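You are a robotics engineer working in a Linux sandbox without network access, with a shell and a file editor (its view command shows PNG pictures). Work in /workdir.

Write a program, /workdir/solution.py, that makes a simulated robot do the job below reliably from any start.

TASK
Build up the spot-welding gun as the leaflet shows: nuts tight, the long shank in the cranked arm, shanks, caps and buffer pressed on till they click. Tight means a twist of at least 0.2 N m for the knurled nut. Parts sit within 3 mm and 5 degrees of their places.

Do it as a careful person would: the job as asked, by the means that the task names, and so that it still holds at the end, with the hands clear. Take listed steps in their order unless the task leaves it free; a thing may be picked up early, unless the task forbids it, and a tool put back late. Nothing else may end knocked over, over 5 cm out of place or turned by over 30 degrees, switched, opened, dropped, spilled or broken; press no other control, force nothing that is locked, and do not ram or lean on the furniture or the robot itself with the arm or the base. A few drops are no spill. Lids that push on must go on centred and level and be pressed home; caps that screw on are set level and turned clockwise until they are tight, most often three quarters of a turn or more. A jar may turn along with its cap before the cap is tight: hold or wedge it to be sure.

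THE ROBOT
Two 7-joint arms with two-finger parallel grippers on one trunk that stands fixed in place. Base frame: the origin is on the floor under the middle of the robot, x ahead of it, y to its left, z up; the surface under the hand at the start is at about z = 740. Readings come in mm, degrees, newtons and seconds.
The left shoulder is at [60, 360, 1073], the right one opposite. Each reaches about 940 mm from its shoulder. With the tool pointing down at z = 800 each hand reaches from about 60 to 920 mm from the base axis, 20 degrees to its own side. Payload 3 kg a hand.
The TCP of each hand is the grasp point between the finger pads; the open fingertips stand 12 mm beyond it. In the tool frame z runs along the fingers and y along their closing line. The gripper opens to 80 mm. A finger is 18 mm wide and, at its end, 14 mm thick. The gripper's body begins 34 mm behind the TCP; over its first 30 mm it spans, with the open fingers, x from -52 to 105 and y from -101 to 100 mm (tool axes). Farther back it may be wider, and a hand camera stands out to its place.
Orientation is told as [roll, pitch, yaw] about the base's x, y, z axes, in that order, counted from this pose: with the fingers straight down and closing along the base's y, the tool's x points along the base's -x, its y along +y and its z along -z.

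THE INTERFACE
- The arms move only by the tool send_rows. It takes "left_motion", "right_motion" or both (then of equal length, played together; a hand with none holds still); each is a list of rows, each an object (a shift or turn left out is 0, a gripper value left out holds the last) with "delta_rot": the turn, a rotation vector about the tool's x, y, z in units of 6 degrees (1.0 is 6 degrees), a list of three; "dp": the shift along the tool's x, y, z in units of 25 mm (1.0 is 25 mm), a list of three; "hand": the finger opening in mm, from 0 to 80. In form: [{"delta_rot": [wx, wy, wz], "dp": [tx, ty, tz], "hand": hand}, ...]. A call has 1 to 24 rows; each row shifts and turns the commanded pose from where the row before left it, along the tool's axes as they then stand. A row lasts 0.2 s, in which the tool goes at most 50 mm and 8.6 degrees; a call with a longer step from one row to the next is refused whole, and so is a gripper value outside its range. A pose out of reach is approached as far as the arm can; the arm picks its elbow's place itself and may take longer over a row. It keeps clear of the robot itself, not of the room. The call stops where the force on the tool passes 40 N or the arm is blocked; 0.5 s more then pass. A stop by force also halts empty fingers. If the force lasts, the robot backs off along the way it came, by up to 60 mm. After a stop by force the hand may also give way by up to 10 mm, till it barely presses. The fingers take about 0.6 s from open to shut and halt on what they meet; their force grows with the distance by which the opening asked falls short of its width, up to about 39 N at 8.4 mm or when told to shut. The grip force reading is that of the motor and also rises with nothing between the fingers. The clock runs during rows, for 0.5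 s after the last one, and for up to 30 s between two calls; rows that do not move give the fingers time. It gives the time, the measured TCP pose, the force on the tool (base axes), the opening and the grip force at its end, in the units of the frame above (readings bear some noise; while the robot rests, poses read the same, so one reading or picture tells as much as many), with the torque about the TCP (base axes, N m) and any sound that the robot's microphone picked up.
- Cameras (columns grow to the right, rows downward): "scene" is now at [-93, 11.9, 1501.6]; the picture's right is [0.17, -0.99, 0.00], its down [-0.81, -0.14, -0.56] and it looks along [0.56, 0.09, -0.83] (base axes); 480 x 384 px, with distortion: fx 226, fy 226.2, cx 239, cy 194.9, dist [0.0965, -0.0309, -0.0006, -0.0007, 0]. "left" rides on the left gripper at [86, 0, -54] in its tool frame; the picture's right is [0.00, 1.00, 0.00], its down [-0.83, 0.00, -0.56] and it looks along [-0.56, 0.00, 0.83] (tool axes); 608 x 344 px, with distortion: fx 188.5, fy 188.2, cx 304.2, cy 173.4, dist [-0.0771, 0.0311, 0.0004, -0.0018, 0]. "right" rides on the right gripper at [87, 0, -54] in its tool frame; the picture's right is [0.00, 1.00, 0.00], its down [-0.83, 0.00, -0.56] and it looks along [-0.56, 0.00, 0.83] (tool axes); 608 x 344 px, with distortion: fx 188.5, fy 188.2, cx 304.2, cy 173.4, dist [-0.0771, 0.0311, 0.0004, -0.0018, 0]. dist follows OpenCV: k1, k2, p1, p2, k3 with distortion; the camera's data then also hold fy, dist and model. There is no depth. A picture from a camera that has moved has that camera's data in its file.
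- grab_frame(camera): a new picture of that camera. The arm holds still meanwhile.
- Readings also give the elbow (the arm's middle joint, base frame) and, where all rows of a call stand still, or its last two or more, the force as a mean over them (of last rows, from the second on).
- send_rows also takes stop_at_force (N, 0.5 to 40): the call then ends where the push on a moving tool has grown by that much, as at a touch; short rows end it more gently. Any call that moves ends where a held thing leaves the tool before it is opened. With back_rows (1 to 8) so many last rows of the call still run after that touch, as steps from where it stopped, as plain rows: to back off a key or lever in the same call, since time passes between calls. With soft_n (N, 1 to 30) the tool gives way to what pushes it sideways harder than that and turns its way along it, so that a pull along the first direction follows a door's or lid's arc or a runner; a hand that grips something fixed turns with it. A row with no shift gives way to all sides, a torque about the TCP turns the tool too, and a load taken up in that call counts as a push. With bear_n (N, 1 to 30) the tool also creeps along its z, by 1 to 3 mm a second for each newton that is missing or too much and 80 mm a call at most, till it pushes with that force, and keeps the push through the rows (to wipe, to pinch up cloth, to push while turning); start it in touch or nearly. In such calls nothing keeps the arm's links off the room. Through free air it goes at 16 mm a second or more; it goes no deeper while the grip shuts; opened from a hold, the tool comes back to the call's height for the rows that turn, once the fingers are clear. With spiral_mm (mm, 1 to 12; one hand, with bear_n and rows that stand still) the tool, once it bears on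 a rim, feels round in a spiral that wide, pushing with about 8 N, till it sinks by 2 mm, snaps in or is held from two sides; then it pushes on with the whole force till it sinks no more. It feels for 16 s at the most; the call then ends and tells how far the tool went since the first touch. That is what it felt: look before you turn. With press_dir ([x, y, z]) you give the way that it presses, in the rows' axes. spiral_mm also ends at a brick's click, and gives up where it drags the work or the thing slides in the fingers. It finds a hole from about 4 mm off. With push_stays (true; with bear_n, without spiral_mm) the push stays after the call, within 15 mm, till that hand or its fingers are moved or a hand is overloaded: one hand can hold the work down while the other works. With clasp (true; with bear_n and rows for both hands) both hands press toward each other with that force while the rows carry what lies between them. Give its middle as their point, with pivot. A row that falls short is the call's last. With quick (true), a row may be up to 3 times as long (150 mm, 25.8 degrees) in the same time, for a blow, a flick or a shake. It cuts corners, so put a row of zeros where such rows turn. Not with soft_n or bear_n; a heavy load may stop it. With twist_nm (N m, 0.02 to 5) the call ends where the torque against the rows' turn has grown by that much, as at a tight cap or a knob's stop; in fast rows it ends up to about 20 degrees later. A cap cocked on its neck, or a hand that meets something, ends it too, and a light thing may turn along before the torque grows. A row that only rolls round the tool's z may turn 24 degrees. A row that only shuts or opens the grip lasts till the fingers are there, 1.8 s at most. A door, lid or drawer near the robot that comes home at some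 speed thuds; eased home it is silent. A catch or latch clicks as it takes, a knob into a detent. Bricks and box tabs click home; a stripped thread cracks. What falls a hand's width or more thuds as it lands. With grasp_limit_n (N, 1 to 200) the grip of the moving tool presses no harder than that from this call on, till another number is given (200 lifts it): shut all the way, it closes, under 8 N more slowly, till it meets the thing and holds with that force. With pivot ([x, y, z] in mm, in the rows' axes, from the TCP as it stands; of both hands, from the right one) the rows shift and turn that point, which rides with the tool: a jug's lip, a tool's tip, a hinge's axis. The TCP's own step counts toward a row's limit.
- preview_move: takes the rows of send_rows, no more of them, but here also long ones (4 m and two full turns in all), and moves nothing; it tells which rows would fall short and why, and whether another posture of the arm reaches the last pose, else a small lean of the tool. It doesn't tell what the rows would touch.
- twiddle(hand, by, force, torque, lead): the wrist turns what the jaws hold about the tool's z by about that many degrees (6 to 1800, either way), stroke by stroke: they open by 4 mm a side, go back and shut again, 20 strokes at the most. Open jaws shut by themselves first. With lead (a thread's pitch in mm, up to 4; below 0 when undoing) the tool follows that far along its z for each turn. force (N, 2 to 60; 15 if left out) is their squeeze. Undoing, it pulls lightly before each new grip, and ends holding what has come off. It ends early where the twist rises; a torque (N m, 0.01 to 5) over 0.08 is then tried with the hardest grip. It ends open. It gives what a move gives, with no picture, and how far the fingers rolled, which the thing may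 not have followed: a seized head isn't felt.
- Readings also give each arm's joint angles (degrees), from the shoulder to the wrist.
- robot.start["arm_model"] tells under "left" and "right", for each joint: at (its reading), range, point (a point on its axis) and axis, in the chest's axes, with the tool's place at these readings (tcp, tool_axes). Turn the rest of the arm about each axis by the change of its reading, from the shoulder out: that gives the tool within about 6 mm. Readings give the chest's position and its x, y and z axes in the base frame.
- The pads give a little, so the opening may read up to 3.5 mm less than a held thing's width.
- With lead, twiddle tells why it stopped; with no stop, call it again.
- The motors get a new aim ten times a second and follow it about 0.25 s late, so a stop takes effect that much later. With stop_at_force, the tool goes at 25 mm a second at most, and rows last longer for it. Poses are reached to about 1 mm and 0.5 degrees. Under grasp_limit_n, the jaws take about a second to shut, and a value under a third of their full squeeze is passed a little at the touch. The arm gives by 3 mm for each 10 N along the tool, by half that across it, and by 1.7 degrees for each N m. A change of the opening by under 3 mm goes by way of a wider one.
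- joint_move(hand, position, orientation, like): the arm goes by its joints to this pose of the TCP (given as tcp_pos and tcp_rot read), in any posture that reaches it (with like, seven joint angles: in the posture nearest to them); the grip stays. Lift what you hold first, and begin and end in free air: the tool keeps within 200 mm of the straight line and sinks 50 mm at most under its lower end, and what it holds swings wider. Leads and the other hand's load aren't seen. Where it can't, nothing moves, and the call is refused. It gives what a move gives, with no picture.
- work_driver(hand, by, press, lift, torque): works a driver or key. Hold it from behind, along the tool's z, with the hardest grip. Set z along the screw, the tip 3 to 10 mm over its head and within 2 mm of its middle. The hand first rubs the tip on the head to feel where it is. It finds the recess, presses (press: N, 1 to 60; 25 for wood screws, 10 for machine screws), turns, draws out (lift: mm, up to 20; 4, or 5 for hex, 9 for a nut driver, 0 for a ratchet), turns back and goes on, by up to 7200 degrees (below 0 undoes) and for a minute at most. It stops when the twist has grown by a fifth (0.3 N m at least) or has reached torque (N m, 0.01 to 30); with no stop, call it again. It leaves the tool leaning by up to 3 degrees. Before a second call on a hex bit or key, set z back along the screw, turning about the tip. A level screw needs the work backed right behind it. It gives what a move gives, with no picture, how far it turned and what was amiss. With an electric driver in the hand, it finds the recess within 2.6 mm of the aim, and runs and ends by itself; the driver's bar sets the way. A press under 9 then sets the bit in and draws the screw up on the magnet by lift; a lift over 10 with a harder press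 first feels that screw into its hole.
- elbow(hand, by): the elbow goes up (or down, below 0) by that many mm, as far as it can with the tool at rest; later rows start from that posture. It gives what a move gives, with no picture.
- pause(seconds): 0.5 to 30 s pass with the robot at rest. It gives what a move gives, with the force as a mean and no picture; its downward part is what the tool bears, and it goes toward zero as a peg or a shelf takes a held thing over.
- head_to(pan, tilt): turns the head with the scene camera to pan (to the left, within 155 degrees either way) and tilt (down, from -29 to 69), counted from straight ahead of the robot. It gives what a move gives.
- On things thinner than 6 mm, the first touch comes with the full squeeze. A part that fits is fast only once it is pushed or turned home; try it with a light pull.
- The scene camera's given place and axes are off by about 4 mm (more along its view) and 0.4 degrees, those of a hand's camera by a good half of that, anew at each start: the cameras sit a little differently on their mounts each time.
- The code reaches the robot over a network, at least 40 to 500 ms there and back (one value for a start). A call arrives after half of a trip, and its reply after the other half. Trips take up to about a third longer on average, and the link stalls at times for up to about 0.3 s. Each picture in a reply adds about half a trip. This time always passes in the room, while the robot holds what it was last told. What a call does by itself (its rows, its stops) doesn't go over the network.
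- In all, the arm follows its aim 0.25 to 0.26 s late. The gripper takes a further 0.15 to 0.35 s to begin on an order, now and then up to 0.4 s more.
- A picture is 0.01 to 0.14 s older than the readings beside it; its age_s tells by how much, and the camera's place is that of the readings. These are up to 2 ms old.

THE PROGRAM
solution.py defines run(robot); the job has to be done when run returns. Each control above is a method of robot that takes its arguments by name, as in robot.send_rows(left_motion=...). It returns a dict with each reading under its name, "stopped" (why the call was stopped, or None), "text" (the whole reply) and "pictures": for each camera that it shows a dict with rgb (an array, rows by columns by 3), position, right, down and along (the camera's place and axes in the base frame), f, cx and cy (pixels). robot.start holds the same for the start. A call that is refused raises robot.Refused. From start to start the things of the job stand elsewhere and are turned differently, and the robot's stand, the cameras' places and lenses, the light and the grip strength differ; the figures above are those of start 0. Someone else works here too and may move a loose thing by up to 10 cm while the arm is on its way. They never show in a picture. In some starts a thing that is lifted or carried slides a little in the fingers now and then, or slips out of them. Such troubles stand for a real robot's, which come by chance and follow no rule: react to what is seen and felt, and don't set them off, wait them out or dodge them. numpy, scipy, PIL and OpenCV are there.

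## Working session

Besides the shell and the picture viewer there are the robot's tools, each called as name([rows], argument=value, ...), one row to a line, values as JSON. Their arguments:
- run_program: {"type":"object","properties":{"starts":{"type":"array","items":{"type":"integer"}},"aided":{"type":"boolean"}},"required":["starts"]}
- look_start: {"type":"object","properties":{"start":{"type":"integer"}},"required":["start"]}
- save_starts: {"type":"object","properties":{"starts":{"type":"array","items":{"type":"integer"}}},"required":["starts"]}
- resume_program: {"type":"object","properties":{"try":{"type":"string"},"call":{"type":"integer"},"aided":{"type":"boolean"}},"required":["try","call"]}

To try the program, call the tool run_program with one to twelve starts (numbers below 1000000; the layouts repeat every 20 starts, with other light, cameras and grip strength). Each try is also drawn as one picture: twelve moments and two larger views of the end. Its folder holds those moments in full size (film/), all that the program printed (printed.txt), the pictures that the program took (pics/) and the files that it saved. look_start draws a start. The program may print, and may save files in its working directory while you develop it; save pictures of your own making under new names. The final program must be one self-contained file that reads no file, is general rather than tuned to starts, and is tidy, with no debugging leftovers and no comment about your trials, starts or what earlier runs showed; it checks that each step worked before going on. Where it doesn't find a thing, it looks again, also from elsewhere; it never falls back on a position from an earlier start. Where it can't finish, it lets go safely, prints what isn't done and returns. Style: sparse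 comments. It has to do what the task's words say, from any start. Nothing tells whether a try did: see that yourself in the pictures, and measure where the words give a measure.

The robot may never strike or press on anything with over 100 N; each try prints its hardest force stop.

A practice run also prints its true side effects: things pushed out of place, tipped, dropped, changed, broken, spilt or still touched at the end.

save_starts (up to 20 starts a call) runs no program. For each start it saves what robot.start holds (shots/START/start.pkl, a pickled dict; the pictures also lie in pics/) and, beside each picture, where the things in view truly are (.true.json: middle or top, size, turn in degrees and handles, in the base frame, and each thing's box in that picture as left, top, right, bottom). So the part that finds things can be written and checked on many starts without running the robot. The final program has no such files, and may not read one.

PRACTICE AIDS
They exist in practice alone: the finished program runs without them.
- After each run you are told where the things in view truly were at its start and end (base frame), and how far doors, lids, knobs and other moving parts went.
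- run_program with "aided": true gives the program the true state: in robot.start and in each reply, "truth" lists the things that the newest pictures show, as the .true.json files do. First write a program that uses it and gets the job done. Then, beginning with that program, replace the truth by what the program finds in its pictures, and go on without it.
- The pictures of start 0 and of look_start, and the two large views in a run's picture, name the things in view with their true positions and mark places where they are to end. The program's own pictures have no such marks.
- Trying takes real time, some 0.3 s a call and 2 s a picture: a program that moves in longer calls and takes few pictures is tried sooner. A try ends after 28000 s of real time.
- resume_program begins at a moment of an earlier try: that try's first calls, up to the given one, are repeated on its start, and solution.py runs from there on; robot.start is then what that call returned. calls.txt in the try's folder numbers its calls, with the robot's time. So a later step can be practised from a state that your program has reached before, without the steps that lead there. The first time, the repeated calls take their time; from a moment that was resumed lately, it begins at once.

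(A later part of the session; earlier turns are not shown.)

```bash
cd /workdir; cat src/c_view.py src/d_arm.py
```

```text
# ---------------------------------------------------------------- pictures and model fitting

PAINTS = [None, 'bench', 'steel', 'white', 'silver', 'grey', 'black', 'copper', 'brass', 'red', 'green']


@functools.cache
def lens_rays(size, f, c, dist):
    """The direction of every second pixel, in the camera's frame."""
    uv = np.stack(np.meshgrid(np.arange(0.5, size[0], 2), np.arange(0.5, size[1], 2)), -1).reshape(-1, 1, 2)
    K = np.array([[f[0], 0, c[0]], [0, f[1], c[1]], [0, 0, 1]])
    xy = cv2.undistortPointsIter(uv, K, np.array(dist), None, None, (3, 30, 1e-6))[:, 0]
    return unit(np.c_[xy, np.ones(len(xy))])


class View:
    """A picture with its camera. `mount` corrects the camera's given pose."""

    def __init__(self, pic, mount=None, masks=()):
        self.img = cv2.GaussianBlur(np.asarray(pic['rgb'], np.float32), (0, 0), 0.6)
        self.size = np.array(self.img.shape[1::-1])
        self.f = np.array([pic['f'], pic.get('fy', pic['f'])], float)
        self.c = np.array([pic['cx'], pic['cy']], float)
        self.dist = np.array(pic.get('dist', np.zeros(5)), float)
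        u, _, v = np.linalg.svd(np.array([pic['right'], pic['down'], pic['along']], float).T)
        self.given = shift(pic['position'])
        self.given[:3, :3] = u @ v
        self.T = self.given if mount is None else self.given @ mount
        self.masks = list(masks)
        self.balance = self.depth = self.expected = None

    @property
    def eye(self):
        return self.T[:3, 3]

    def pixels(self, C):
        """Pixels of points given in the camera's frame."""
        depth = np.maximum(C[..., 2], 0.2 * norm(C))
        k1, k2, p1, p2, k3 = self.dist.tolist()
        x, y = C[..., 0] / depth, C[..., 1] / depth
        r2 = np.minimum(x * x + y * y, 4.5)
        g = 1 + r2 * (k1 + r2 * (k2 + r2 * k3)) + 2 * (p1 * y + p2 * x)
        return np.stack([(x * g + p2 * r2) * self.f[0] + self.c[0], (y * g + p1 * r2) * self.f[1] + self.c[1]], -1)

    def project(self, P):
        return self.pixels(apply(inv(self.T), P))

    def expect(self, things):
        """Draws the known things, to tell for each pixel how far off they are and of what paint."""
        rays = lens_rays(*map(tuple, (self.size, self.f, self.c, self.dist)))
        depth = (BENCH_LEVEL - self.eye[2]) / np.minimum(rays @ self.T[2, :3], -0.01)
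        paint = np.full(len(rays), PAINTS.index('bench'), np.uint8)
        for shape, T in self.masks + list(things):
            seat = inv(T) @ self.T
            to_centre = apply(inv(seat), shape.centre)
            near = np.flatnonzero(rays @ to_centre > np.sqrt(max(to_centre @ to_centre - shape.radius ** 2, 0))
                                  - 1e3 * (norm(to_centre) < shape.radius))
            turned = rays[near] @ seat[:3, :3].T
            for solid in shape.solids:
                entry = solid.entry(seat[:3, 3], turned)
                paint[near[entry < depth[near]]] = PAINTS.index(solid.paint)
                depth[near] = np.minimum(depth[near], entry)
        self.depth, self.expected = (cv2.resize(a.reshape(self.size[1] // 2, -1), self.size, interpolation=cv2.INTER_NEAREST)
                                     for a in (depth.astype(np.float32), paint))
        return self

    def window(self, low, high):
        cut = np.s_[low[1]:high[1], low[0]:high[0]]
        return SimpleNamespace(img=self.img[cut], depth=self.depth[cut], expected=self.expected[cut], balance=self.balance)

    def sample(self, uv, img=None):
        uv = np.asarray(uv, np.float32)
        img = self.img if img is None else img
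        count = uv.size // 2
        flat = np.resize(uv, (count // 1024 + 1, min(count + 1, 1024), 2))
        out = cv2.remap(img, flat, None, cv2.INTER_LINEAR, borderMode=cv2.BORDER_REPLICATE)
        return out.reshape((-1,) + img.shape[2:])[:count].reshape(uv.shape[:-1] + img.shape[2:])

    def holds(self, uv, border=3):
        inside = (uv > border) & (uv < self.size - 1 - border)
        return inside[..., 0] & inside[..., 1]

    def sees(self, P, others=(), border=3):
        """Which points lie in the picture with none of the (shape, pose) pairs in front of them."""
        uv = self.project(P)
        ok = self.holds(uv, border) & ((P - self.eye) @ self.T[:3, 2] > 10)
        if self.depth is not None:
            ok &= norm(P - self.eye) < self.sample(uv, self.depth) + 4
        for shape, T in list(others) + (self.masks if self.depth is None else []):
            if ok.any():
                back = inv(T)
                ok[ok] = ~shape.blocks(apply(back, self.eye), apply(back, P[ok]))
        return ok

    def edge_profiles(self, P, T, reach):
        """Colour contrast across the model's edges, at half-pixel steps out to +-reach."""
        uv = self.project(P)
        along = unit(self.project(P + 0.2 * T) - uv)
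        across = along[:, ::-1] * (1, -1)
        steps = np.arange(-2 * reach - 2, 2 * reach + 3) / 2
        line = uv[:, None] + steps[:, None] * across[:, None]
        colour = np.mean([self.sample(line + k * along[:, None]) for k in (-1, 0, 1)], 0)
        slope = norm(colour[:, 2:] - colour[:, :-2])
        return uv, across, steps[1:-1], slope, slope / (norm(colour.mean(1))[:, None] + 40)

    def find_edges(self, P, T, reach):
        """For each model edge point: the pixel of the likeliest picture edge, its normal and a weight."""
        uv, across, steps, slope, contrast = self.edge_profiles(P, T, reach)
        peak = (slope[:, 1:-1] >= slope[:, :-2]) & (slope[:, 1:-1] > slope[:, 2:])
        strength = contrast[:, 1:-1] / (contrast[:, 1:-1] + 0.12) * peak
        k = (strength * np.exp(-0.5 * (steps[1:-1] / reach) ** 2)).argmax(1)
        i = np.arange(len(P))
        a, b, c = slope[i, k], slope[i, k + 1], slope[i, k + 2]
        offset = steps[k + 1] + 0.25 * np.clip((a - c) / np.minimum(a - 2 * b + c, -1e-6), -1, 1)
        return uv + offset[:, None] * across, across, np.maximum(strength[i, k] - 0.1, 0)


def seen_edges(view, shape, T, others=(), most=350):
    index = shape.visible_edges(apply(inv(T), view.eye))
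    index = index[view.sees(apply(T, shape.P[index]), others)]
    return index[np.linspace(0, len(index) - 1, min(most, len(index))).astype(int)]


def align(scene, spread, reaches, others=()):
    """Fits parameters so that model edges fall on picture edges.

    scene(x) lists (view, camera pose, shape, pose); spread is the prior's width for each parameter.
    """
    x = np.zeros(len(spread))
    prior = np.diag(1 / np.asarray(spread, float) ** 2)
    for reach in reaches:
        found = []
        for view, camera, shape, T in scene(x):
            view.T = camera
            index = seen_edges(view, shape, T, others)
            edges = len(index) and view.find_edges(apply(T, shape.P[index]), shape.T[index] @ T[:3, :3].T, reach)
            found.append((index, edges))
        if sum(len(index) for index, _ in found) < 10:
            break

        def misfit(x):
            return np.concatenate([((view.pixels(apply(inv(camera) @ T, shape.P[index])) - e[0]) * e[1]).sum(1)
                                   for (view, camera, shape, T), (index, e) in zip(scene(x), found) if e])

        weight = np.concatenate([e[2] for _, e in found if e])
        r = misfit(x)
        J = np.transpose([(misfit(x + 0.01 * d) - r) / 0.01 for d in np.eye(len(x))])
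        step = np.zeros(len(x))
        for _ in range(6):
            w = weight / (1 + ((r + J @ step) / (0.3 * reach)) ** 2)
            step = -np.linalg.solve(J.T @ (J * w[:, None]) + prior, J.T @ (w * r) + prior @ x)
        x = x + step
    return x


def fit(views, shape, T, spread, reaches=(4, 3, 2, 1.5, 1.5), others=(), about=None):
    """Refines a pose. spread: the doubt in x, y, z and in the turns about them; 0 keeps one fixed."""
    spread = np.asarray(spread, float)
    free = np.flatnonzero(spread)
    frame = shift(apply(T, shape.centre)) if about is None else about
    local = inv(frame) @ T

    def posed(x):
        v = np.zeros(6)
        v[free] = x
        return frame @ twist(v) @ local

    return posed(align(lambda x: [(v, v.T, shape, posed(x)) for v in views], spread[free], reaches, others))


def edge_score(views, shape, T, others=()):
    """The share of the model's edges that the pictures confirm, and how many were in sight."""
    hits = []
    for view in views:
        index = seen_edges(view, shape, T, others)
        if len(index):
            P = apply(T, shape.P[index])
            uv, across, weight = view.find_edges(P, shape.T[index] @ T[:3, :3].T, 2)
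            hits.append(np.minimum(weight / 0.25, 1) * np.exp(-(norm(uv - view.project(P)) / 0.9) ** 2))
    return (np.concatenate(hits).mean(), sum(map(len, hits))) if hits else (0.0, 0)


# ---------------------------------------------------------------- the arms

DOWN = turn(Y, 180)
CAMERA = np.array([86.0, 0, -54])
SIGHT = np.array([-0.37, 0, 0.93])


def tool_pose(position, yaw=0, pitch=0, roll=0):
    return shift(position) @ turn(Z, yaw) @ turn(X, roll) @ turn(Y, pitch) @ DOWN


@functools.cache
def hand_shape(gap):
    return Shape(finger_solids(gap) + HAND_BODY[:1])


@functools.cache
def hand_bulk(gap):
    return Bulk([(s, np.eye(4)) for s in (finger_solids(gap) if gap is not None else []) + HAND_BODY])


def eased(pose, step):
    """Poses along a way, slow at both ends and at most a step or 8 degrees apart."""
    probe = [pose(t) for t in np.linspace(0, 1, 9)]
    steps = [inv(a) @ b for a, b in zip(probe, probe[1:])]
    n = int(8 * max(max(norm(s[:3, 3]) / step, norm(rotvec(s)) / 8) for s in steps)) + 1
    shares = np.cumsum([0.5] + [1] * (n - 1) + [0.5]) / n if n > 1 else [1]
    return [pose(t) for t in shares]


def straight(A, B, step):
    return eased(lambda t: between(A, B, t), step)


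class Arm:
    def __init__(self, robot, name, sounds):
        self.robot, self.name, self.sounds = robot, name, sounds
        self.side = 1 if name == 'left' else -1
        self.shoulder = np.array(robot.start['chest position']) + (60, 360 * self.side, 0)
        self.mount, self.bias = np.eye(4), np.zeros(3)
        self.offsets = []
        self.balance = None
        self.parked = False
        self.load = None
        self.mishaps = []
        self.note(robot.start)
        self.aim = self.pose

    def note(self, reply):
        self.reply = reply
        self.pose = shift(reply[self.name + '_tcp_pos'] + self.bias)
        self.pose[:3, :3] = Rotation.from_euler('xyz', reply[self.name + '_tcp_rot'], degrees=True).as_matrix() @ DOWN[:3, :3]
        self.gap = reply[self.name + '_finger_gap']
        self.force = np.array(reply[self.name + '_force'])
        self.joints = np.array(reply[self.name + '_joint angles'])
        self.sounds += re.findall('snap|pop', str(reply.get('heard')))
        return reply

    @property
    def lost_load(self):
        return self.load is not None and self.gap < self.load.width - 5

    def rebase(self, offset, views):
        """Shifts this arm's readings, so that both arms agree on where things are."""
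        self.bias = self.bias + offset
        self.aim, self.pose = shift(offset) @ self.aim, shift(offset) @ self.pose
        for view in views:
            view.T, view.tool = shift(offset) @ view.T, shift(offset) @ view.tool
            view.masks = [(shape, view.tool) for shape, _ in view.masks]

    def call(self, control, **arguments):
        self.note(getattr(self.robot, control)(hand=self.name, **arguments))
        self.aim = self.pose
        return self.reply

    def posture(self, T):
        """With the elbow up: the wrist's distance from the shoulder, its level part, and the hand's bend and roll."""
        ahead, side, axis = T[:3, :3].T
        flange = T[:3, 3] - 207 * axis - self.shoulder
        forearm, rounds = flange * (1, 1, 0), []
        for _ in range(3):
            back = forearm @ axis * axis - forearm
            back /= math.hypot(*back, 1e-6)
            x, y, z = (flange + 88 * back).tolist()
            distance, level = math.hypot(x, y, z), math.hypot(x, y, 1e-6)
            d = min(max(distance, 70), 719)
            dip = math.acos((d * d + 392.8 ** 2 - 326.6 ** 2) / (2 * d * 392.8)) + 0.211 - math.atan2(z, level)
            forearm = np.array([math.cos(dip) * x / level, math.cos(dip) * y / level, -math.sin(dip)])
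            rounds.append((level, math.degrees(-forearm @ back)))
        return distance, *rounds[0], wrap(math.degrees(math.atan2(side @ back, ahead @ back)) + 45 * self.side) - 45 * self.side

    def strain(self, T):
        """0 for an easy pose, up to 1 at the limits of the arm; above 1 it is out of reach."""
        distance, level, bend, roll = self.posture(T)
        return max(0, (distance - 622) / 93, (290 - level) / 72, (8 - bend) / 22, (abs(roll + 45 * self.side) - 110) / 38)

    def awkwardness(self, T):
        """A cost for a rolled wrist, and for poses like those in which something went wrong before."""
        alike = sum(norm(T[:3, 3] - M[:3, 3]) < 20 and np.trace(T[:3, :3].T @ M[:3, :3]) > 2.8 for M in self.mishaps)
        return 0.3 * (self.posture(T)[3] / 90) ** 2 + 3 * alike

    def polar(self, T):
        """Radius and heading from the shoulder, and the hand's yaw, counted so that the wrist can follow it."""
        d = T[:3, 3] - self.shoulder
        yaw = heading(T[:3, 1]) - 90
        return np.array([norm(d[:2]), heading(d), heading(d) + wrap(yaw - heading(d) + 45 * self.side) - 45 * self.side])

    def arc(self, A, B, inward=0):
        """The tool's poses on a swing about the shoulder, as a function of the share of the way."""
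        a, b = self.polar(A), self.polar(B)
        A0, B0 = turn(Z, -a[2]) @ A, turn(Z, -b[2]) @ B

        def pose(t):
            radius, bearing, yaw = a + t * (b - a) - (inward * np.sin(np.pi * t), 0, 0)
            T = turn(Z, yaw) @ between(A0, B0, t)
            T[:2, 3] = apply(turn(Z, bearing), radius * X)[:2] + self.shoulder[:2]
            return T
        return pose

    def send(self, path, gap=None, **options):
        """Plays one row for each tool pose of the path, and tells whether the hand followed to the end."""
        for i in range(0, len(path), 24):
            rows = []
            for T in path[i:i + 24]:
                step = inv(self.aim) @ T
                rows.append({'dp': (step[:3, 3] / 25).round(5).tolist(), 'delta_rot': (rotvec(step) / 6).round(5).tolist()})
                if gap is not None:
                    rows[-1]['hand'] = float(np.clip(gap, 0, 80))
                self.aim = T
            self.note(self.robot.send_rows(**{self.name + '_motion': rows}, **options))
            if self.reply['stopped'] or apart(self.aim, self.pose) > 16:
                self.aim = self.pose
                return False
        # Rows are relative, so the reckoned command has to be kept near the readings.
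        if 'twist_nm' not in options:
            self.aim = between(self.aim, self.pose, 1 if apart(self.aim, self.pose) > 5 else 0.35)
        return True

    def line(self, goal, step=30, gap=None, **options):
        return self.send(straight(self.aim, goal, step), gap, **options)

    def nudge(self, offset, **options):
        return self.line(shift(offset) @ self.aim, **options)

    def inch(self, *offsets):
        """Makes a short step for each offset, rests, and gives the mean force at rest."""
        path = [shift(offset) @ self.aim for offset in np.cumsum(offsets or [0 * Z], 0)]
        self.send(path + 2 * path[-1:])
        return self.force

    def ease(self, rest, within=2):
        """Gives way till the force is about what it was at rest."""
        for _ in range(6):
            if norm(self.force - rest) > within:
                self.inch(np.clip(0.17 * (self.force - rest), -3, 3))

    def feel(self, offset, force=5, pace=3):
        """Goes by the offset or up to a touch, and tells how much of the way is left. A touch has to recur to count."""
        goal = shift(offset) @ self.aim
        for _ in range(4):
            before = self.pose[:3, 3]
            if self.line(goal, pace, stop_at_force=force):
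                return 0
            left = (goal[:3, 3] - self.pose[:3, 3]) @ unit(np.asarray(offset, float))
            if left < 1.5 or norm(self.pose[:3, 3] - before) < 2:
                break
        return left

    def settle(self, goal, within=0.4, point=(0, 0, 0), axis=Z):
        """Steps on until the readings, not only the command, put the tool's point at the goal across the axis."""
        for _ in range(6):
            error, angle = apply(goal, point) - apply(self.pose, point), rotvec(goal @ inv(self.pose))
            if norm(error - 0.7 * (error @ axis) * axis) < within and norm(angle) < within:
                break
            self.line(shift(0.7 * error) @ turned_about(self.aim, apply(self.aim, point), angle, 0.7))

    def grip(self, gap):
        for _ in range(3):
            if self.send([self.aim] * 2, gap) or self.gap > gap - 2 > 0:
                break

    def look(self):
        pic = self.robot.grab_frame(camera=self.name)['pictures'][self.name]
        view = View({**pic, 'position': pic['position'] + self.bias}, self.mount)
        self.offsets.append(inv(view.given) @ self.pose)
        # The camera's place is steadier than the tool's reading, so the tool's pose is taken from it.
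        offset = shift(np.median([T[:3, 3] for T in self.offsets], 0))
        offset[:3, :3] = Rotation.from_matrix([T[:3, :3] for T in self.offsets]).mean().as_matrix()
        view.tool = view.given @ offset
        view.masks = [(hand_shape(round(self.gap) + 1), view.tool)]
        view.arm, view.balance = self, self.balance
        return view
```

```bash
cd /workdir; cat src/e_plan.py src/f_move.py
```

```text
# ---------------------------------------------------------------- the bench and the ways to take hold of things

def at(x, y, z, yaw=0):
    return shift(x, y, z) @ turn(Z, yaw)


def across(angle):
    return turn(Z, angle)[:3, 0]


# Where a part is pinched: the point, the closing line (None on a round part), the width there,
# how far the fingertips may go past the point, and a cost for the less handy ones.
HOLDS = {
    'straight arm': [((x, 0, 10), Y, 16, 7, abs(x + 63) / 6) for x in (-63, -53, -73, -85)],
    'clamp plate': [((x, 0, 5), Y, 24, 4, abs(x) / 12) for x in (0, -12, 12, -22, 22)] + [((0, 0, 5), X, 66, 4, 2)],
    'nut': [((0, 0, 10), None, 25.2, 6, 0), ((0, 0, 11.5), None, 25.2, 3, 2)],
    'buffer': [((0, 0, 11), None, 18, 7, 0), ((0, 0, 13), None, 18, 4, 1.5), ((0, 0, 5), None, 18, 4, 3)],
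    'washer': [((0, 0, 2.4), None, 34, 2, 0)],
    'sleeve': [((0, 0, 21), None, 19.6, 8, 0), ((0, 0, 25), None, 19.6, 4, 1.5)],
    'cranked arm': [((*s * across(151)[:2], 10), across(61), 37.4 - s / 8, 7, abs(s - 63) / 6) for s in (63, 56, 48)],
    'large bush': [((0, 0, 22), None, 30, 4, 0), ((0, 0, 5), None, 17.4, 4, 2)],
    'small bush': [((0, 0, 12), None, 20, 4, 0), ((0, 0, 2), None, 11.4, 3, 3)],
    'pin': [((0, 0, 33), None, 18, 4, 0)],
    'side plate': [((x, 0, 5), Y, 32, 4, abs(x) / 12) for x in (0, -12, 12, -24, 24)],
    'shunt': [((-87, 10.3, 7), across(46), 14, 5.5, 0), ((-76, 3.7, 7), across(70), 14, 5.5, 0.5),
              ((-94, 20.7, 7), across(22), 14, 5.5, 0.5)],
    'short shank': [((0, 0, 27), None, 16, 4, 0)],
    'long shank': [((0, 0, 33), None, 16, 4, 0)],
    'cap': [((0, 0, 11), None, 16, 4, 0)],
}
ROUND = {name for name, holds in HOLDS.items() if holds[0][1] is None}
# One that lies on its side can also be taken by its two ends.
for _name in ROUND - {'washer'}:
    _length = SHAPES[_name].points[:, 2].max()
    HOLDS[_name].append(((0, 0, _length / 2), Z, _length, 4, 3))
TWO_WAY = {'clamp plate', 'side plate'}
# These tip in the fingers unless the hand stands square over them.
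HEAVY = {'straight arm', 'cranked arm', 'shunt'}
# The tilts at which a part can lie, the handiest first.
RESTS = {'nut': (0, 90, 180), 'buffer': (0, 90, 180), 'sleeve': (0, 90), 'large bush': (0, 73, 180), 'small bush': (0, 67, 180),
         'pin': (0, 79, 180), 'short shank': (90,), 'long shank': (90,), 'cap': (90, 0, 180), 'clamp plate': (0, 90)}
# How far over its seat a part may be let go.
DROPS = {'washer': (0, 8, 14), 'sleeve': (0, 6), 'large bush': (3,), 'small bush': (3,)}
PITCHES = (0, 10, -10, 18, -18, 25, -25, 32, -31, 39, -36, 45, 52)


class Part:
    def __init__(self, name, pose):
        self.name, self.shape, self.pose = name, SHAPES[name], pose
        self.step = None
        self.just_found = self.strayed = False

    @property
    def centre(self):
        return apply(self.pose, self.shape.centre)

    @property
    def floor(self):
        return apply(self.pose, self.shape.points)[:, 2].min()

    @property
    def lying(self):
        return self.name in ROUND and abs(self.pose[2, 2]) < 0.8

    def overlaps(self, other):
        return any(b.shape.distance(apply(inv(b.pose) @ a.pose, [s.centre for s in a.shape.solids])).min() < 2
                   for a, b in ((self, other), (other, self)))


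@functools.cache
def part_bulk(name):
    return Bulk([(s, np.eye(4)) for s in SHAPES[name].solids])


class Bench:
    def __init__(self, gun, tray, leaflet):
        self.gun, self.tray, self.leaflet = gun, tray, leaflet
        self.outline, self.parts, self.step = None, [], None

    def things(self, without=None):
        fixed = [(GUN, self.gun), (TRAY, self.tray), (LEAFLET, self.leaflet)]
        return fixed + [(p.shape, p.pose) for p in self.parts if p is not without]

    def loose(self, name=None):
        return [p for p in self.parts if p.step is None and name in (None, p.name)]

    def fitted(self, name):
        return next(p for p in self.parts if p.step and p.name == name)

    def seat(self, step):
        T = (self.gun if step.host == 'gun' else self.fitted(step.host).pose) @ step.seat
        if step.name == 'shunt':
            terminal = apply(self.gun, (*STUDS['terminal'][:2], 55))
            T = at(*terminal, heading(apply(T, (*FAR_LUG, 0)) - terminal) - heading(FAR_LUG))
        return T

    def move_host(self, host, pose):
        host.pose = pose
        for part in self.parts:
            if part.step and part.step.host == host.name:
                part.pose = self.seat(part.step)

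    def obstacles(self, near, reach, without=None, above=0):
        """The solids within reach of a point that stand higher than a level."""
        placed = [(s, T) for shape, T in self.things(without) for s in shape.solids
                  if norm(apply(T, s.centre) - near) < reach + s.radius and apply(T, s.points)[:, 2].max() > above]
        return Bulk(placed or [(LEAFLET.solids[0], self.leaflet)])

    def headroom(self, part, things=None):
        """How well the part clears what overhangs it when it is lifted straight up."""
        floor, reach = part.floor, 50 + part.shape.radius
        over = [(s, T) for shape, T in things or self.things(part) for s in shape.solids
                if norm(apply(T, s.centre) - part.centre) < reach + s.radius and apply(T, s.points)[:, 2].min() > floor + 4]
        return min(Bulk(over).clearance(part_bulk(part.name), shift(0, 0, h) @ part.pose) for h in (8, 20, 32, 45)) if over else 25

    def margin(self, part, T):
        """How far inside the bench's edges the part would be."""
        return -self.outline.distance(apply(T, part.shape.points)).max()

    @contextlib.contextmanager
    def supposing(self, part, pose):
        before, part.pose = part.pose, pose
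        yield
        part.pose = before


def spun_to(pose, direction):
    """The pose of a round part, turned about its own axis till its y lies toward the direction."""
    return pose @ turn(Z, heading(direction @ pose[:3, :3]) - 90)


def on_bench(shape, T, level=BENCH_LEVEL):
    return shift(0, 0, level - apply(T, shape.points)[:, 2].min()) @ T


def crowding(clearance, needed=1.0):
    return np.inf if clearance < needed else 4 * (max(0, 9 - clearance) / 8) ** 2


def effort(arm, T):
    strain = arm.strain(T)
    return np.inf if strain > 1 else 2 * strain ** 2 + 2 * strain ** 6


def fingertip_drop(tool, width):
    """How far the lowest corner of the fingers lies below the middle of their ends."""
    return 9 * abs(tool[2, 0]) + (width / 2 + 18) * abs(tool[2, 1])


class Grip:
    """One way to take a part: the tool's pose, the opening on the way in, and the part's pose in the tool."""

    def __init__(self, arm, part, pose, hold, tool):
        self.arm, self.part, self.pose, self.hold, self.tool = arm, part, pose, hold, tool
        point, _, self.width, past, cost = hold
        self.cost, self.opening, self.quality = np.inf, None, None
        aside, _, ahead = (apply(pose, point) - tool[:3, 3]) @ tool[:3, :3]
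        pitch, roll = np.degrees(np.arcsin(tool[2, :2]))
        lowest = tool[2, 3] + 12 * tool[2, 2] - fingertip_drop(tool, self.width)
        if abs(aside) < 5 and (2 if part.lying else -1) < 12 - ahead < past + 0.01 and lowest > part.floor + 0.69 and abs(roll) < 35:
            skew = min(angle_between(tool[:3, 2], -pose[:3, 2]) / 3, 4) if part.name in HEAVY else 0
            self.cost = (cost + skew + (pitch / 28) ** 2 + 0.3 * (pitch < -1) + abs(roll) / 8 + (aside / 4) ** 2
                         + (past - 12 + ahead) / 4 + effort(arm, tool))
            if self.cost < np.inf:
                self.cost += arm.awkwardness(tool)

    def held(self):
        return inv(self.tool) @ (self.pose if self.hold[1] is not None else spun_to(self.pose, self.tool[:3, 1]))

    @property
    def key(self):
        return self.arm.name, (self.held * (20, 20, 20, 0.5)).round().astype(int).tobytes()

    def varied(self, v):
        point = apply(self.pose, self.hold[0])
        tool = turned_about(self.tool, point, self.tool[:3, 1], 4 * v[0]) @ shift(2 * v[1], 0, v[2])
        if self.hold[1] is None:
            tool = turned_about(tool, point, self.pose[:3, 2], 4 * v[3])
        return Grip(self.arm, self.part, self.pose, self.hold, tool)


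def grip_poses(part, pose, point, closing):
    """The tool's poses with its fingers on either side of the point."""
    if closing is None:
        level = spun_to(pose, np.cross(Z, pose[:3, 2] + 1e-3 * X))
        spins = [half + s for half in (0, 180) for s in (0, 6, -6, 11, -11, 17, -17)] if part.lying else range(0, 360, 15)
        lines = [level[:3, :3] @ across(90 + spin) for spin in spins]
    else:
        lines = [side * pose[:3, :3] @ closing for side in (1, -1)]
    return [tool_pose(point, heading(line) - 90, pitch, np.degrees(np.arcsin(line[2])))
            for line in lines if abs(line[2]) < 0.57 for pitch in PITCHES]


def grips(bench, arms, part):
    """The grips within reach, the handiest first."""
    poses, floor, found = [part.pose], part.floor, []
    if part.name == 'sleeve' and part.lying:
        poses.append(turned_about(part.pose, part.centre, Z, 180))
    for pose, hold in itertools.product(poses if bench.headroom(part) > -2.5 else [], HOLDS[part.name]):
        point, closing, width, past, _ = hold
        for tool in grip_poses(part, pose, apply(pose, point), closing):
            depth = min(past, (tool[2, 3] - floor - 0.7 - fingertip_drop(tool, width)) / -tool[2, 2])
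            found += [Grip(arm, part, pose, hold, tool @ shift(0, 0, depth - 12)) for arm in arms]
    return sorted((g for g in found if g.cost < np.inf), key=lambda g: g.cost)


def hand_room(around, tool, gap, needed=1):
    """The hand's clearance at the pose and on its way down to it."""
    room = 25
    for height in (0, 12, 26, 45):
        if room >= needed:
            room = min(room, around.clearance(hand_bulk(round(gap)), shift(0, 0, height) @ tool))
    return room


def room_cost(around, floor, tool, width, slack):
    """The cost of the hand's nearness to other things, and the widest safe opening."""
    best = np.inf, width + slack[-1]
    if hand_bulk(None).lowest(tool) > floor + 3:
        for extra in slack:
            cost = crowding(hand_room(around, tool, width + extra)) + (slack[0] - extra) / 6
            best = min(best, (cost, width + extra))
            if cost < 0.5:
                break
    return best


def fouls_part(grip):
    hand = hand_bulk(round(grip.width + 2) if grip.part.name in ROUND else None)
    return hand.clearance(part_bulk(grip.part.name), grip.held) < 0.3


def grip_room(around, grip):
    if fouls_part(grip):
        return np.inf
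    cost, grip.opening = room_cost(around, grip.part.floor, grip.tool, grip.width, (14, 9, 5))
    return cost


def surroundings(bench, part):
    return bench.obstacles(part.centre, 260, part, part.floor + 1)


def with_eased(bench, part, options):
    """The grips, and with them the most promising ones shifted and leaned into what room there is."""
    around, starts = surroundings(bench, part), []

    def tightness(grip):
        if grip.cost == np.inf or hand_bulk(None).lowest(grip.tool) < part.floor + 3 or fouls_part(grip):
            return np.inf
        return grip.cost + 2 * crowding(hand_room(around, grip.tool, grip.width + 6, -4), -np.inf)

    for _, grip in cheapest((tightness(g), g) for g in options):
        if len(starts) < 10 and all(g.arm is not grip.arm or apart(g.tool, grip.tool) > 35 for g in starts):
            starts.append(grip)
    return sorted(options + [climb(tightness, g, Grip.varied, 120)[1] for g in starts], key=lambda g: g.cost)


def free_grips(bench, part, options):
    """The grips that have room, with their costs."""
    around = surroundings(bench, part)
    for grip in options:
        cost = grip.cost + grip_room(around, grip)
        if cost < np.inf:
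            yield cost, grip


def best_way_in(grip, held, target, around):
    """The cost of bringing the held part to its place, the part's pose there, and how far over it to let go."""
    name, options, best = grip.part.name, [], (np.inf, None, 0)
    for spin in range(0, 360, 15) if name in ROUND else (0, 180) if name in TWO_WAY else (0,):
        tool = target @ turn(Z, spin) @ inv(held)
        lean = angle_between(tool[:3, 2], -Z)
        if lean < 70 and abs(tool[2, 1]) < 0.55:
            options.append((effort(grip.arm, tool) + (lean / 40) ** 2 + 6 * abs(tool[2, 1]) + grip.arm.awkwardness(tool), tool))
    for (cost, tool), drop in itertools.product(cheapest(options), DROPS.get(name, (0,))):
        if cost + drop / 8 < best[0]:
            cost += drop / 8 + room_cost(around, BENCH_LEVEL, shift(0, 0, drop + 2) @ tool, grip.width, (7,))[0] / 2
            if cost < best[0]:
                best = cost, tool @ held, drop
    return best


def plan_direct(bench, part, options, target, bound=np.inf):
    """The cost of the best grip that both lifts the part and brings it to the target, and that grip."""
    here, there = surroundings(bench, part), bench.obstacles(target[:3, 3], 330, part)
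    ways, best = {}, (bound, None)
    for grip in options:
        if grip.cost >= best[0]:
            break
        if grip.key not in ways:
            ways[grip.key] = best_way_in(grip, grip.held, target, there)[0]
        if grip.cost + ways[grip.key] < best[0]:
            best = least(best, (grip.cost + ways[grip.key] + grip_room(here, grip), grip))
    return best if best[1] else (np.inf, None)


LEANS = np.array([tool_pose((0, 0, 0), 0, pitch, roll) for pitch in range(-60, 61, 2) for roll in range(-24, 25, 6)])


def set_downs(name, width, held):
    """How the held part can be set on the bench: the cost, its pose when let go, and the pose it comes to rest in."""
    shape, poses, options = SHAPES[name], LEANS @ held, []
    up = poses[:, 2, :3]
    rests = [(0, 0), (0, 180)] if name in TWO_WAY | {'washer', 'sleeve'} else [(0, RESTS.get(name, (0,))[0])]
    for rank, rest in rests + list(enumerate(RESTS.get(name, ())))[1:]:
        leeway = 2 if (name, rest) == ('pin', 0) else 18 if name in ROUND - {'washer'} and not rest % 180 else 32
        side = unit(up * (1, 1, 0) if name in ROUND else up * Y)
        wanted = np.sin(np.radians(rest)) * side + np.cos(np.radians(rest)) * Z
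        off = np.degrees(np.arccos(np.clip((up * wanted).sum(1), -1, 1)))
        costs = 9 * rank + (off / 12) ** 2 + 2 * (1 + LEANS[:, 2, 2]) + 3 * abs(LEANS[:, 2, 1])
        for k in sorted(np.flatnonzero(off <= leeway), key=costs.__getitem__):
            if options and costs[k] > options[0][0]:
                break
            T = on_bench(shape, shift(-apply(poses[k], shape.centre)) @ poses[k])
            body = hand_bulk(None).lowest(T @ inv(held)) - BENCH_LEVEL
            if body > 3.5 and hand_bulk(round(width + 8)).lowest(T @ inv(held)) > BENCH_LEVEL + 0.3:
                fallen = turned_about(T, apply(T, shape.centre), unit(np.cross(T[:3, :3] @ wanted[k], Z)), off[k])
                options = cheapest(options + [(costs[k] + crowding(body) / 2, T, on_bench(shape, fallen))], 1)
    return options


def free_spots(bench, arms, part, near):
    P = level_grid(200, 900, -600, 800, BENCH_LEVEL + 4, 25).reshape(-1, 3)
    room = np.min([shape.distance(apply(inv(T), P)) for shape, T in bench.things(part) + [(GUN_SPACE, bench.gun)]]
                  + [-bench.outline.distance(P)], 0)
    need = min(part.shape.radius, 50) + 22
    options = [(sum(min(effort(arm, tool_pose(p)), 4) for arm in arms) + norm(p - near) / 250 + 4 * need / r, p)
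               for p, r in zip(P, room) if r > need]
    spots = []
    for _, p in cheapest(options):
        if all(norm(p - q) > 45 for q in spots):
            spots.append(p)
    return [p * (1, 1, 0) for p in spots]


def best_set_down(bench, arms, grip, held, target, onward):
    """A free spot for the held part: the cost, its pose when let go and at rest. onward() rates the pose at rest."""
    part, options = grip.part, []
    around = bench.obstacles(target[:3, 3], 2000, part)
    for cost, T, rest in set_downs(part.name, grip.width, held):
        for rank, spot in enumerate(free_spots(bench, arms, part, target[:3, 3])):
            placings = [at(*spot, yaw) for yaw in range(0, 360, 30)]
            placings = cheapest((effort(grip.arm, S @ T @ inv(held)) + grip.arm.awkwardness(S @ T @ inv(held)), S) for S in placings)
            roomy = [(c, S) for c, S in placings if bench.margin(part, S @ T) > 18 and around.clearance(part_bulk(part.name), S @ T) > 15
                     and around.clearance(hand_bulk(round(grip.width + 14)), S @ T @ inv(held)) > 8]
            for c, S in roomy[:1] if part.name in ROUND and rest[2, 2] > 0.9 else roomy[::3]:
                with bench.supposing(part, S @ rest):
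                    options.append((cost + c + rank / 10 + onward(), S @ T, S @ rest))
            if len(cheapest(options)) >= 4 or len(options) > 24:
                break
    return least((np.inf, None, None), *options)


def anywhere(bench, arms, grip):
    """A pose for the held part on a free spot, with the hand upright."""
    tools = [tool_pose(spot, yaw) for spot in free_spots(bench, arms, grip.part, grip.arm.pose[:3, 3])[:5] for yaw in range(0, 360, 30)]
    around = bench.obstacles(tools[0][:3, 3], 2000, grip.part)
    poses = [on_bench(grip.part.shape, tool @ grip.held) for tool in tools]
    return min(poses, key=lambda T: effort(grip.arm, T @ inv(grip.held)) + max(0, 12 - bench.margin(grip.part, T))
               + max(0, 12 - around.clearance(part_bulk(grip.part.name), T))
               + max(0, 8 - around.clearance(hand_bulk(round(grip.width + 14)), T @ inv(grip.held))))


def grip_cost(bench, arms, part):
    return min([cost for cost, _ in itertools.islice(free_grips(bench, part, grips(bench, arms, part)), 6)] + [np.inf])


def onward_cost(bench, arms, part, target):
    """What it takes to go on from where the part lies; a round one may have to be turned over first."""
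    cost = plan_direct(bench, part, grips(bench, arms, part), target, 20)[0]
    return min(cost, 14 + grip_cost(bench, arms, part)) if part.name in ROUND and part.pose[2, 2] < 0.8 else cost


def plan_relay(bench, arms, part, options, target):
    """The cost of the best grip for setting the part down the right way up and in easier reach, and that grip."""
    seen, plans = {}, []
    for cost, grip in free_grips(bench, part, options):
        if grip.key not in seen:
            seen[grip.key] = set_downs(part.name, grip.width, grip.held)
        plans += [(cost + way[0], cost, grip) for way in seen[grip.key]]
    for _, cost, grip in cheapest(plans, 3):
        cost += best_set_down(bench, arms, grip, grip.held, target, lambda: onward_cost(bench, arms, part, target))[0]
        if cost < np.inf:
            return cost, grip
    return np.inf, None


def plan_drag(bench, arms, part, target):
    """For a part that lies too tight for the fingers: the cost, arm, tool pose and shift to slide it out by a fingertip."""
    around = bench.obstacles(part.centre, 420, part, part.floor + 1)
    presses = []
    for rank, point in enumerate([part.shape.centre] if part.name in ROUND else [hold[0] for hold in HOLDS[part.name][:5]]):
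        over = apply(part.pose, point) + 200 * Z
        top = over[2] - min(s.entry(apply(inv(part.pose), over), -part.pose[2:3, :3])[0] for s in part.shape.solids)
        for arm, yaw, pitch in itertools.product(arms, range(0, 360, 15), (0, 12, -12, 22, -22, 32)):
            tool = tool_pose((*over[:2], top + 9 * abs(np.sin(np.radians(pitch)))), yaw, pitch) @ shift(0, 0, -12)
            cost = effort(arm, tool) + arm.awkwardness(tool) + (pitch / 20) ** 2 + rank / 2
            if cost < np.inf:
                presses.append((cost + room_cost(around, part.floor, tool, 0, (2,))[0], arm, tool))
    ways = heading(part.pose[:3, 2]) + np.array([0, 180]) if part.lying else range(0, 360, 30)
    start, options = min(around.clearance(part_bulk(part.name), part.pose), 8), []
    for way in ways:
        usable = cheapest(presses, 25)
        for length in range(15, 211, 15):
            move = shift(length * across(way))
            usable = [(c, arm, tool) for c, arm, tool in usable
                      if arm.strain(move @ tool) < 1 and around.clearance(hand_bulk(2), move @ tool) > 1]
            room = around.clearance(part_bulk(part.name), move @ part.pose)
            if not usable or room < start - 1.5 or bench.margin(part, move @ part.pose) < 15:
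                break
            if length % 30 == 0:
                with bench.supposing(part, move @ part.pose):
                    cost = grip_cost(bench, arms, part)
                options.append((usable[0][0] + cost + length / 60 + crowding(room / 2, -5), *usable[0][1:], move))
                if cost < 1.5:
                    break
    return least((np.inf,), *options)


def at_height(T, z):
    return shift(0, 0, z - T[2, 3]) @ T


def route(bench, arm, goal, gap):
    """A way up, and a way round and down to the goal, that keep the hand and its load clear of everything."""
    start, load = arm.aim, arm.load
    around = bench.obstacles(goal[:3, 3], 2000, load and load.part)
    moving = [(s, np.eye(4)) for s in finger_solids(gap) + HAND_BODY]
    moving = Bulk(moving + ([(s, load.held) for s in load.part.shape.solids] if load else []))
    best = -np.inf, None
    for height, inward in sorted(itertools.product((70, 100, 135, 170, 230, 320, 400), (0, 60, 120, -60)),
                                 key=lambda o: o[0] + 1.5 * abs(o[1])):
        A, B = (at_height(T, max(T[2, 3], BENCH_LEVEL + height)) for T in (start, goal))
        swing = eased(arm.arc(A, B, inward), 42)
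        room = min(min(around.clearance(moving, T), moving.lowest(T) - BENCH_LEVEL - 15) for T in [A] + swing)
        room -= 100 * max(0, max(map(arm.strain, swing)) - max(0.9, arm.strain(start), arm.strain(goal)))
        if room > best[0]:
            rise = straight(start, A, 30) if A[2, 3] > start[2, 3] + 1 else []
            sink = straight(B, goal, 30) if B[2, 3] > goal[2, 3] + 1 else []
            best = room, rise, swing + sink
        if room > 18:
            break
    return best[1:]


def vantage(bench, arm, point, distance, swing=0):
    """The cost and pose for a look at a point, from the shoulder's side or swung round from there."""
    wish = heading(point - arm.shoulder) + swing
    options = []
    for turned, pitch, farther in itertools.product(range(-180, 180, 30), (0, 15, 30), (0, 50)):
        T = tool_pose(point, wish + turned, pitch) @ shift(-CAMERA - (distance + farther) * SIGHT)
        options.append((2 * effort(arm, T) + abs(turned) / 60 + pitch / 20 + farther / 40, T))
    around = bench.obstacles(point, 500)
    for cost, T in sorted(options, key=lambda o: o[0]):
        if cost < np.inf and around.clearance(hand_bulk(80), T) > 20:
            eye = apply(T, CAMERA)
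            if not GUN.blocks(apply(inv(bench.gun), eye), apply(inv(bench.gun), [point + 12 * Z]))[0] or point[2] > BENCH_LEVEL + 30:
                return cost, T
    return np.inf, None
```

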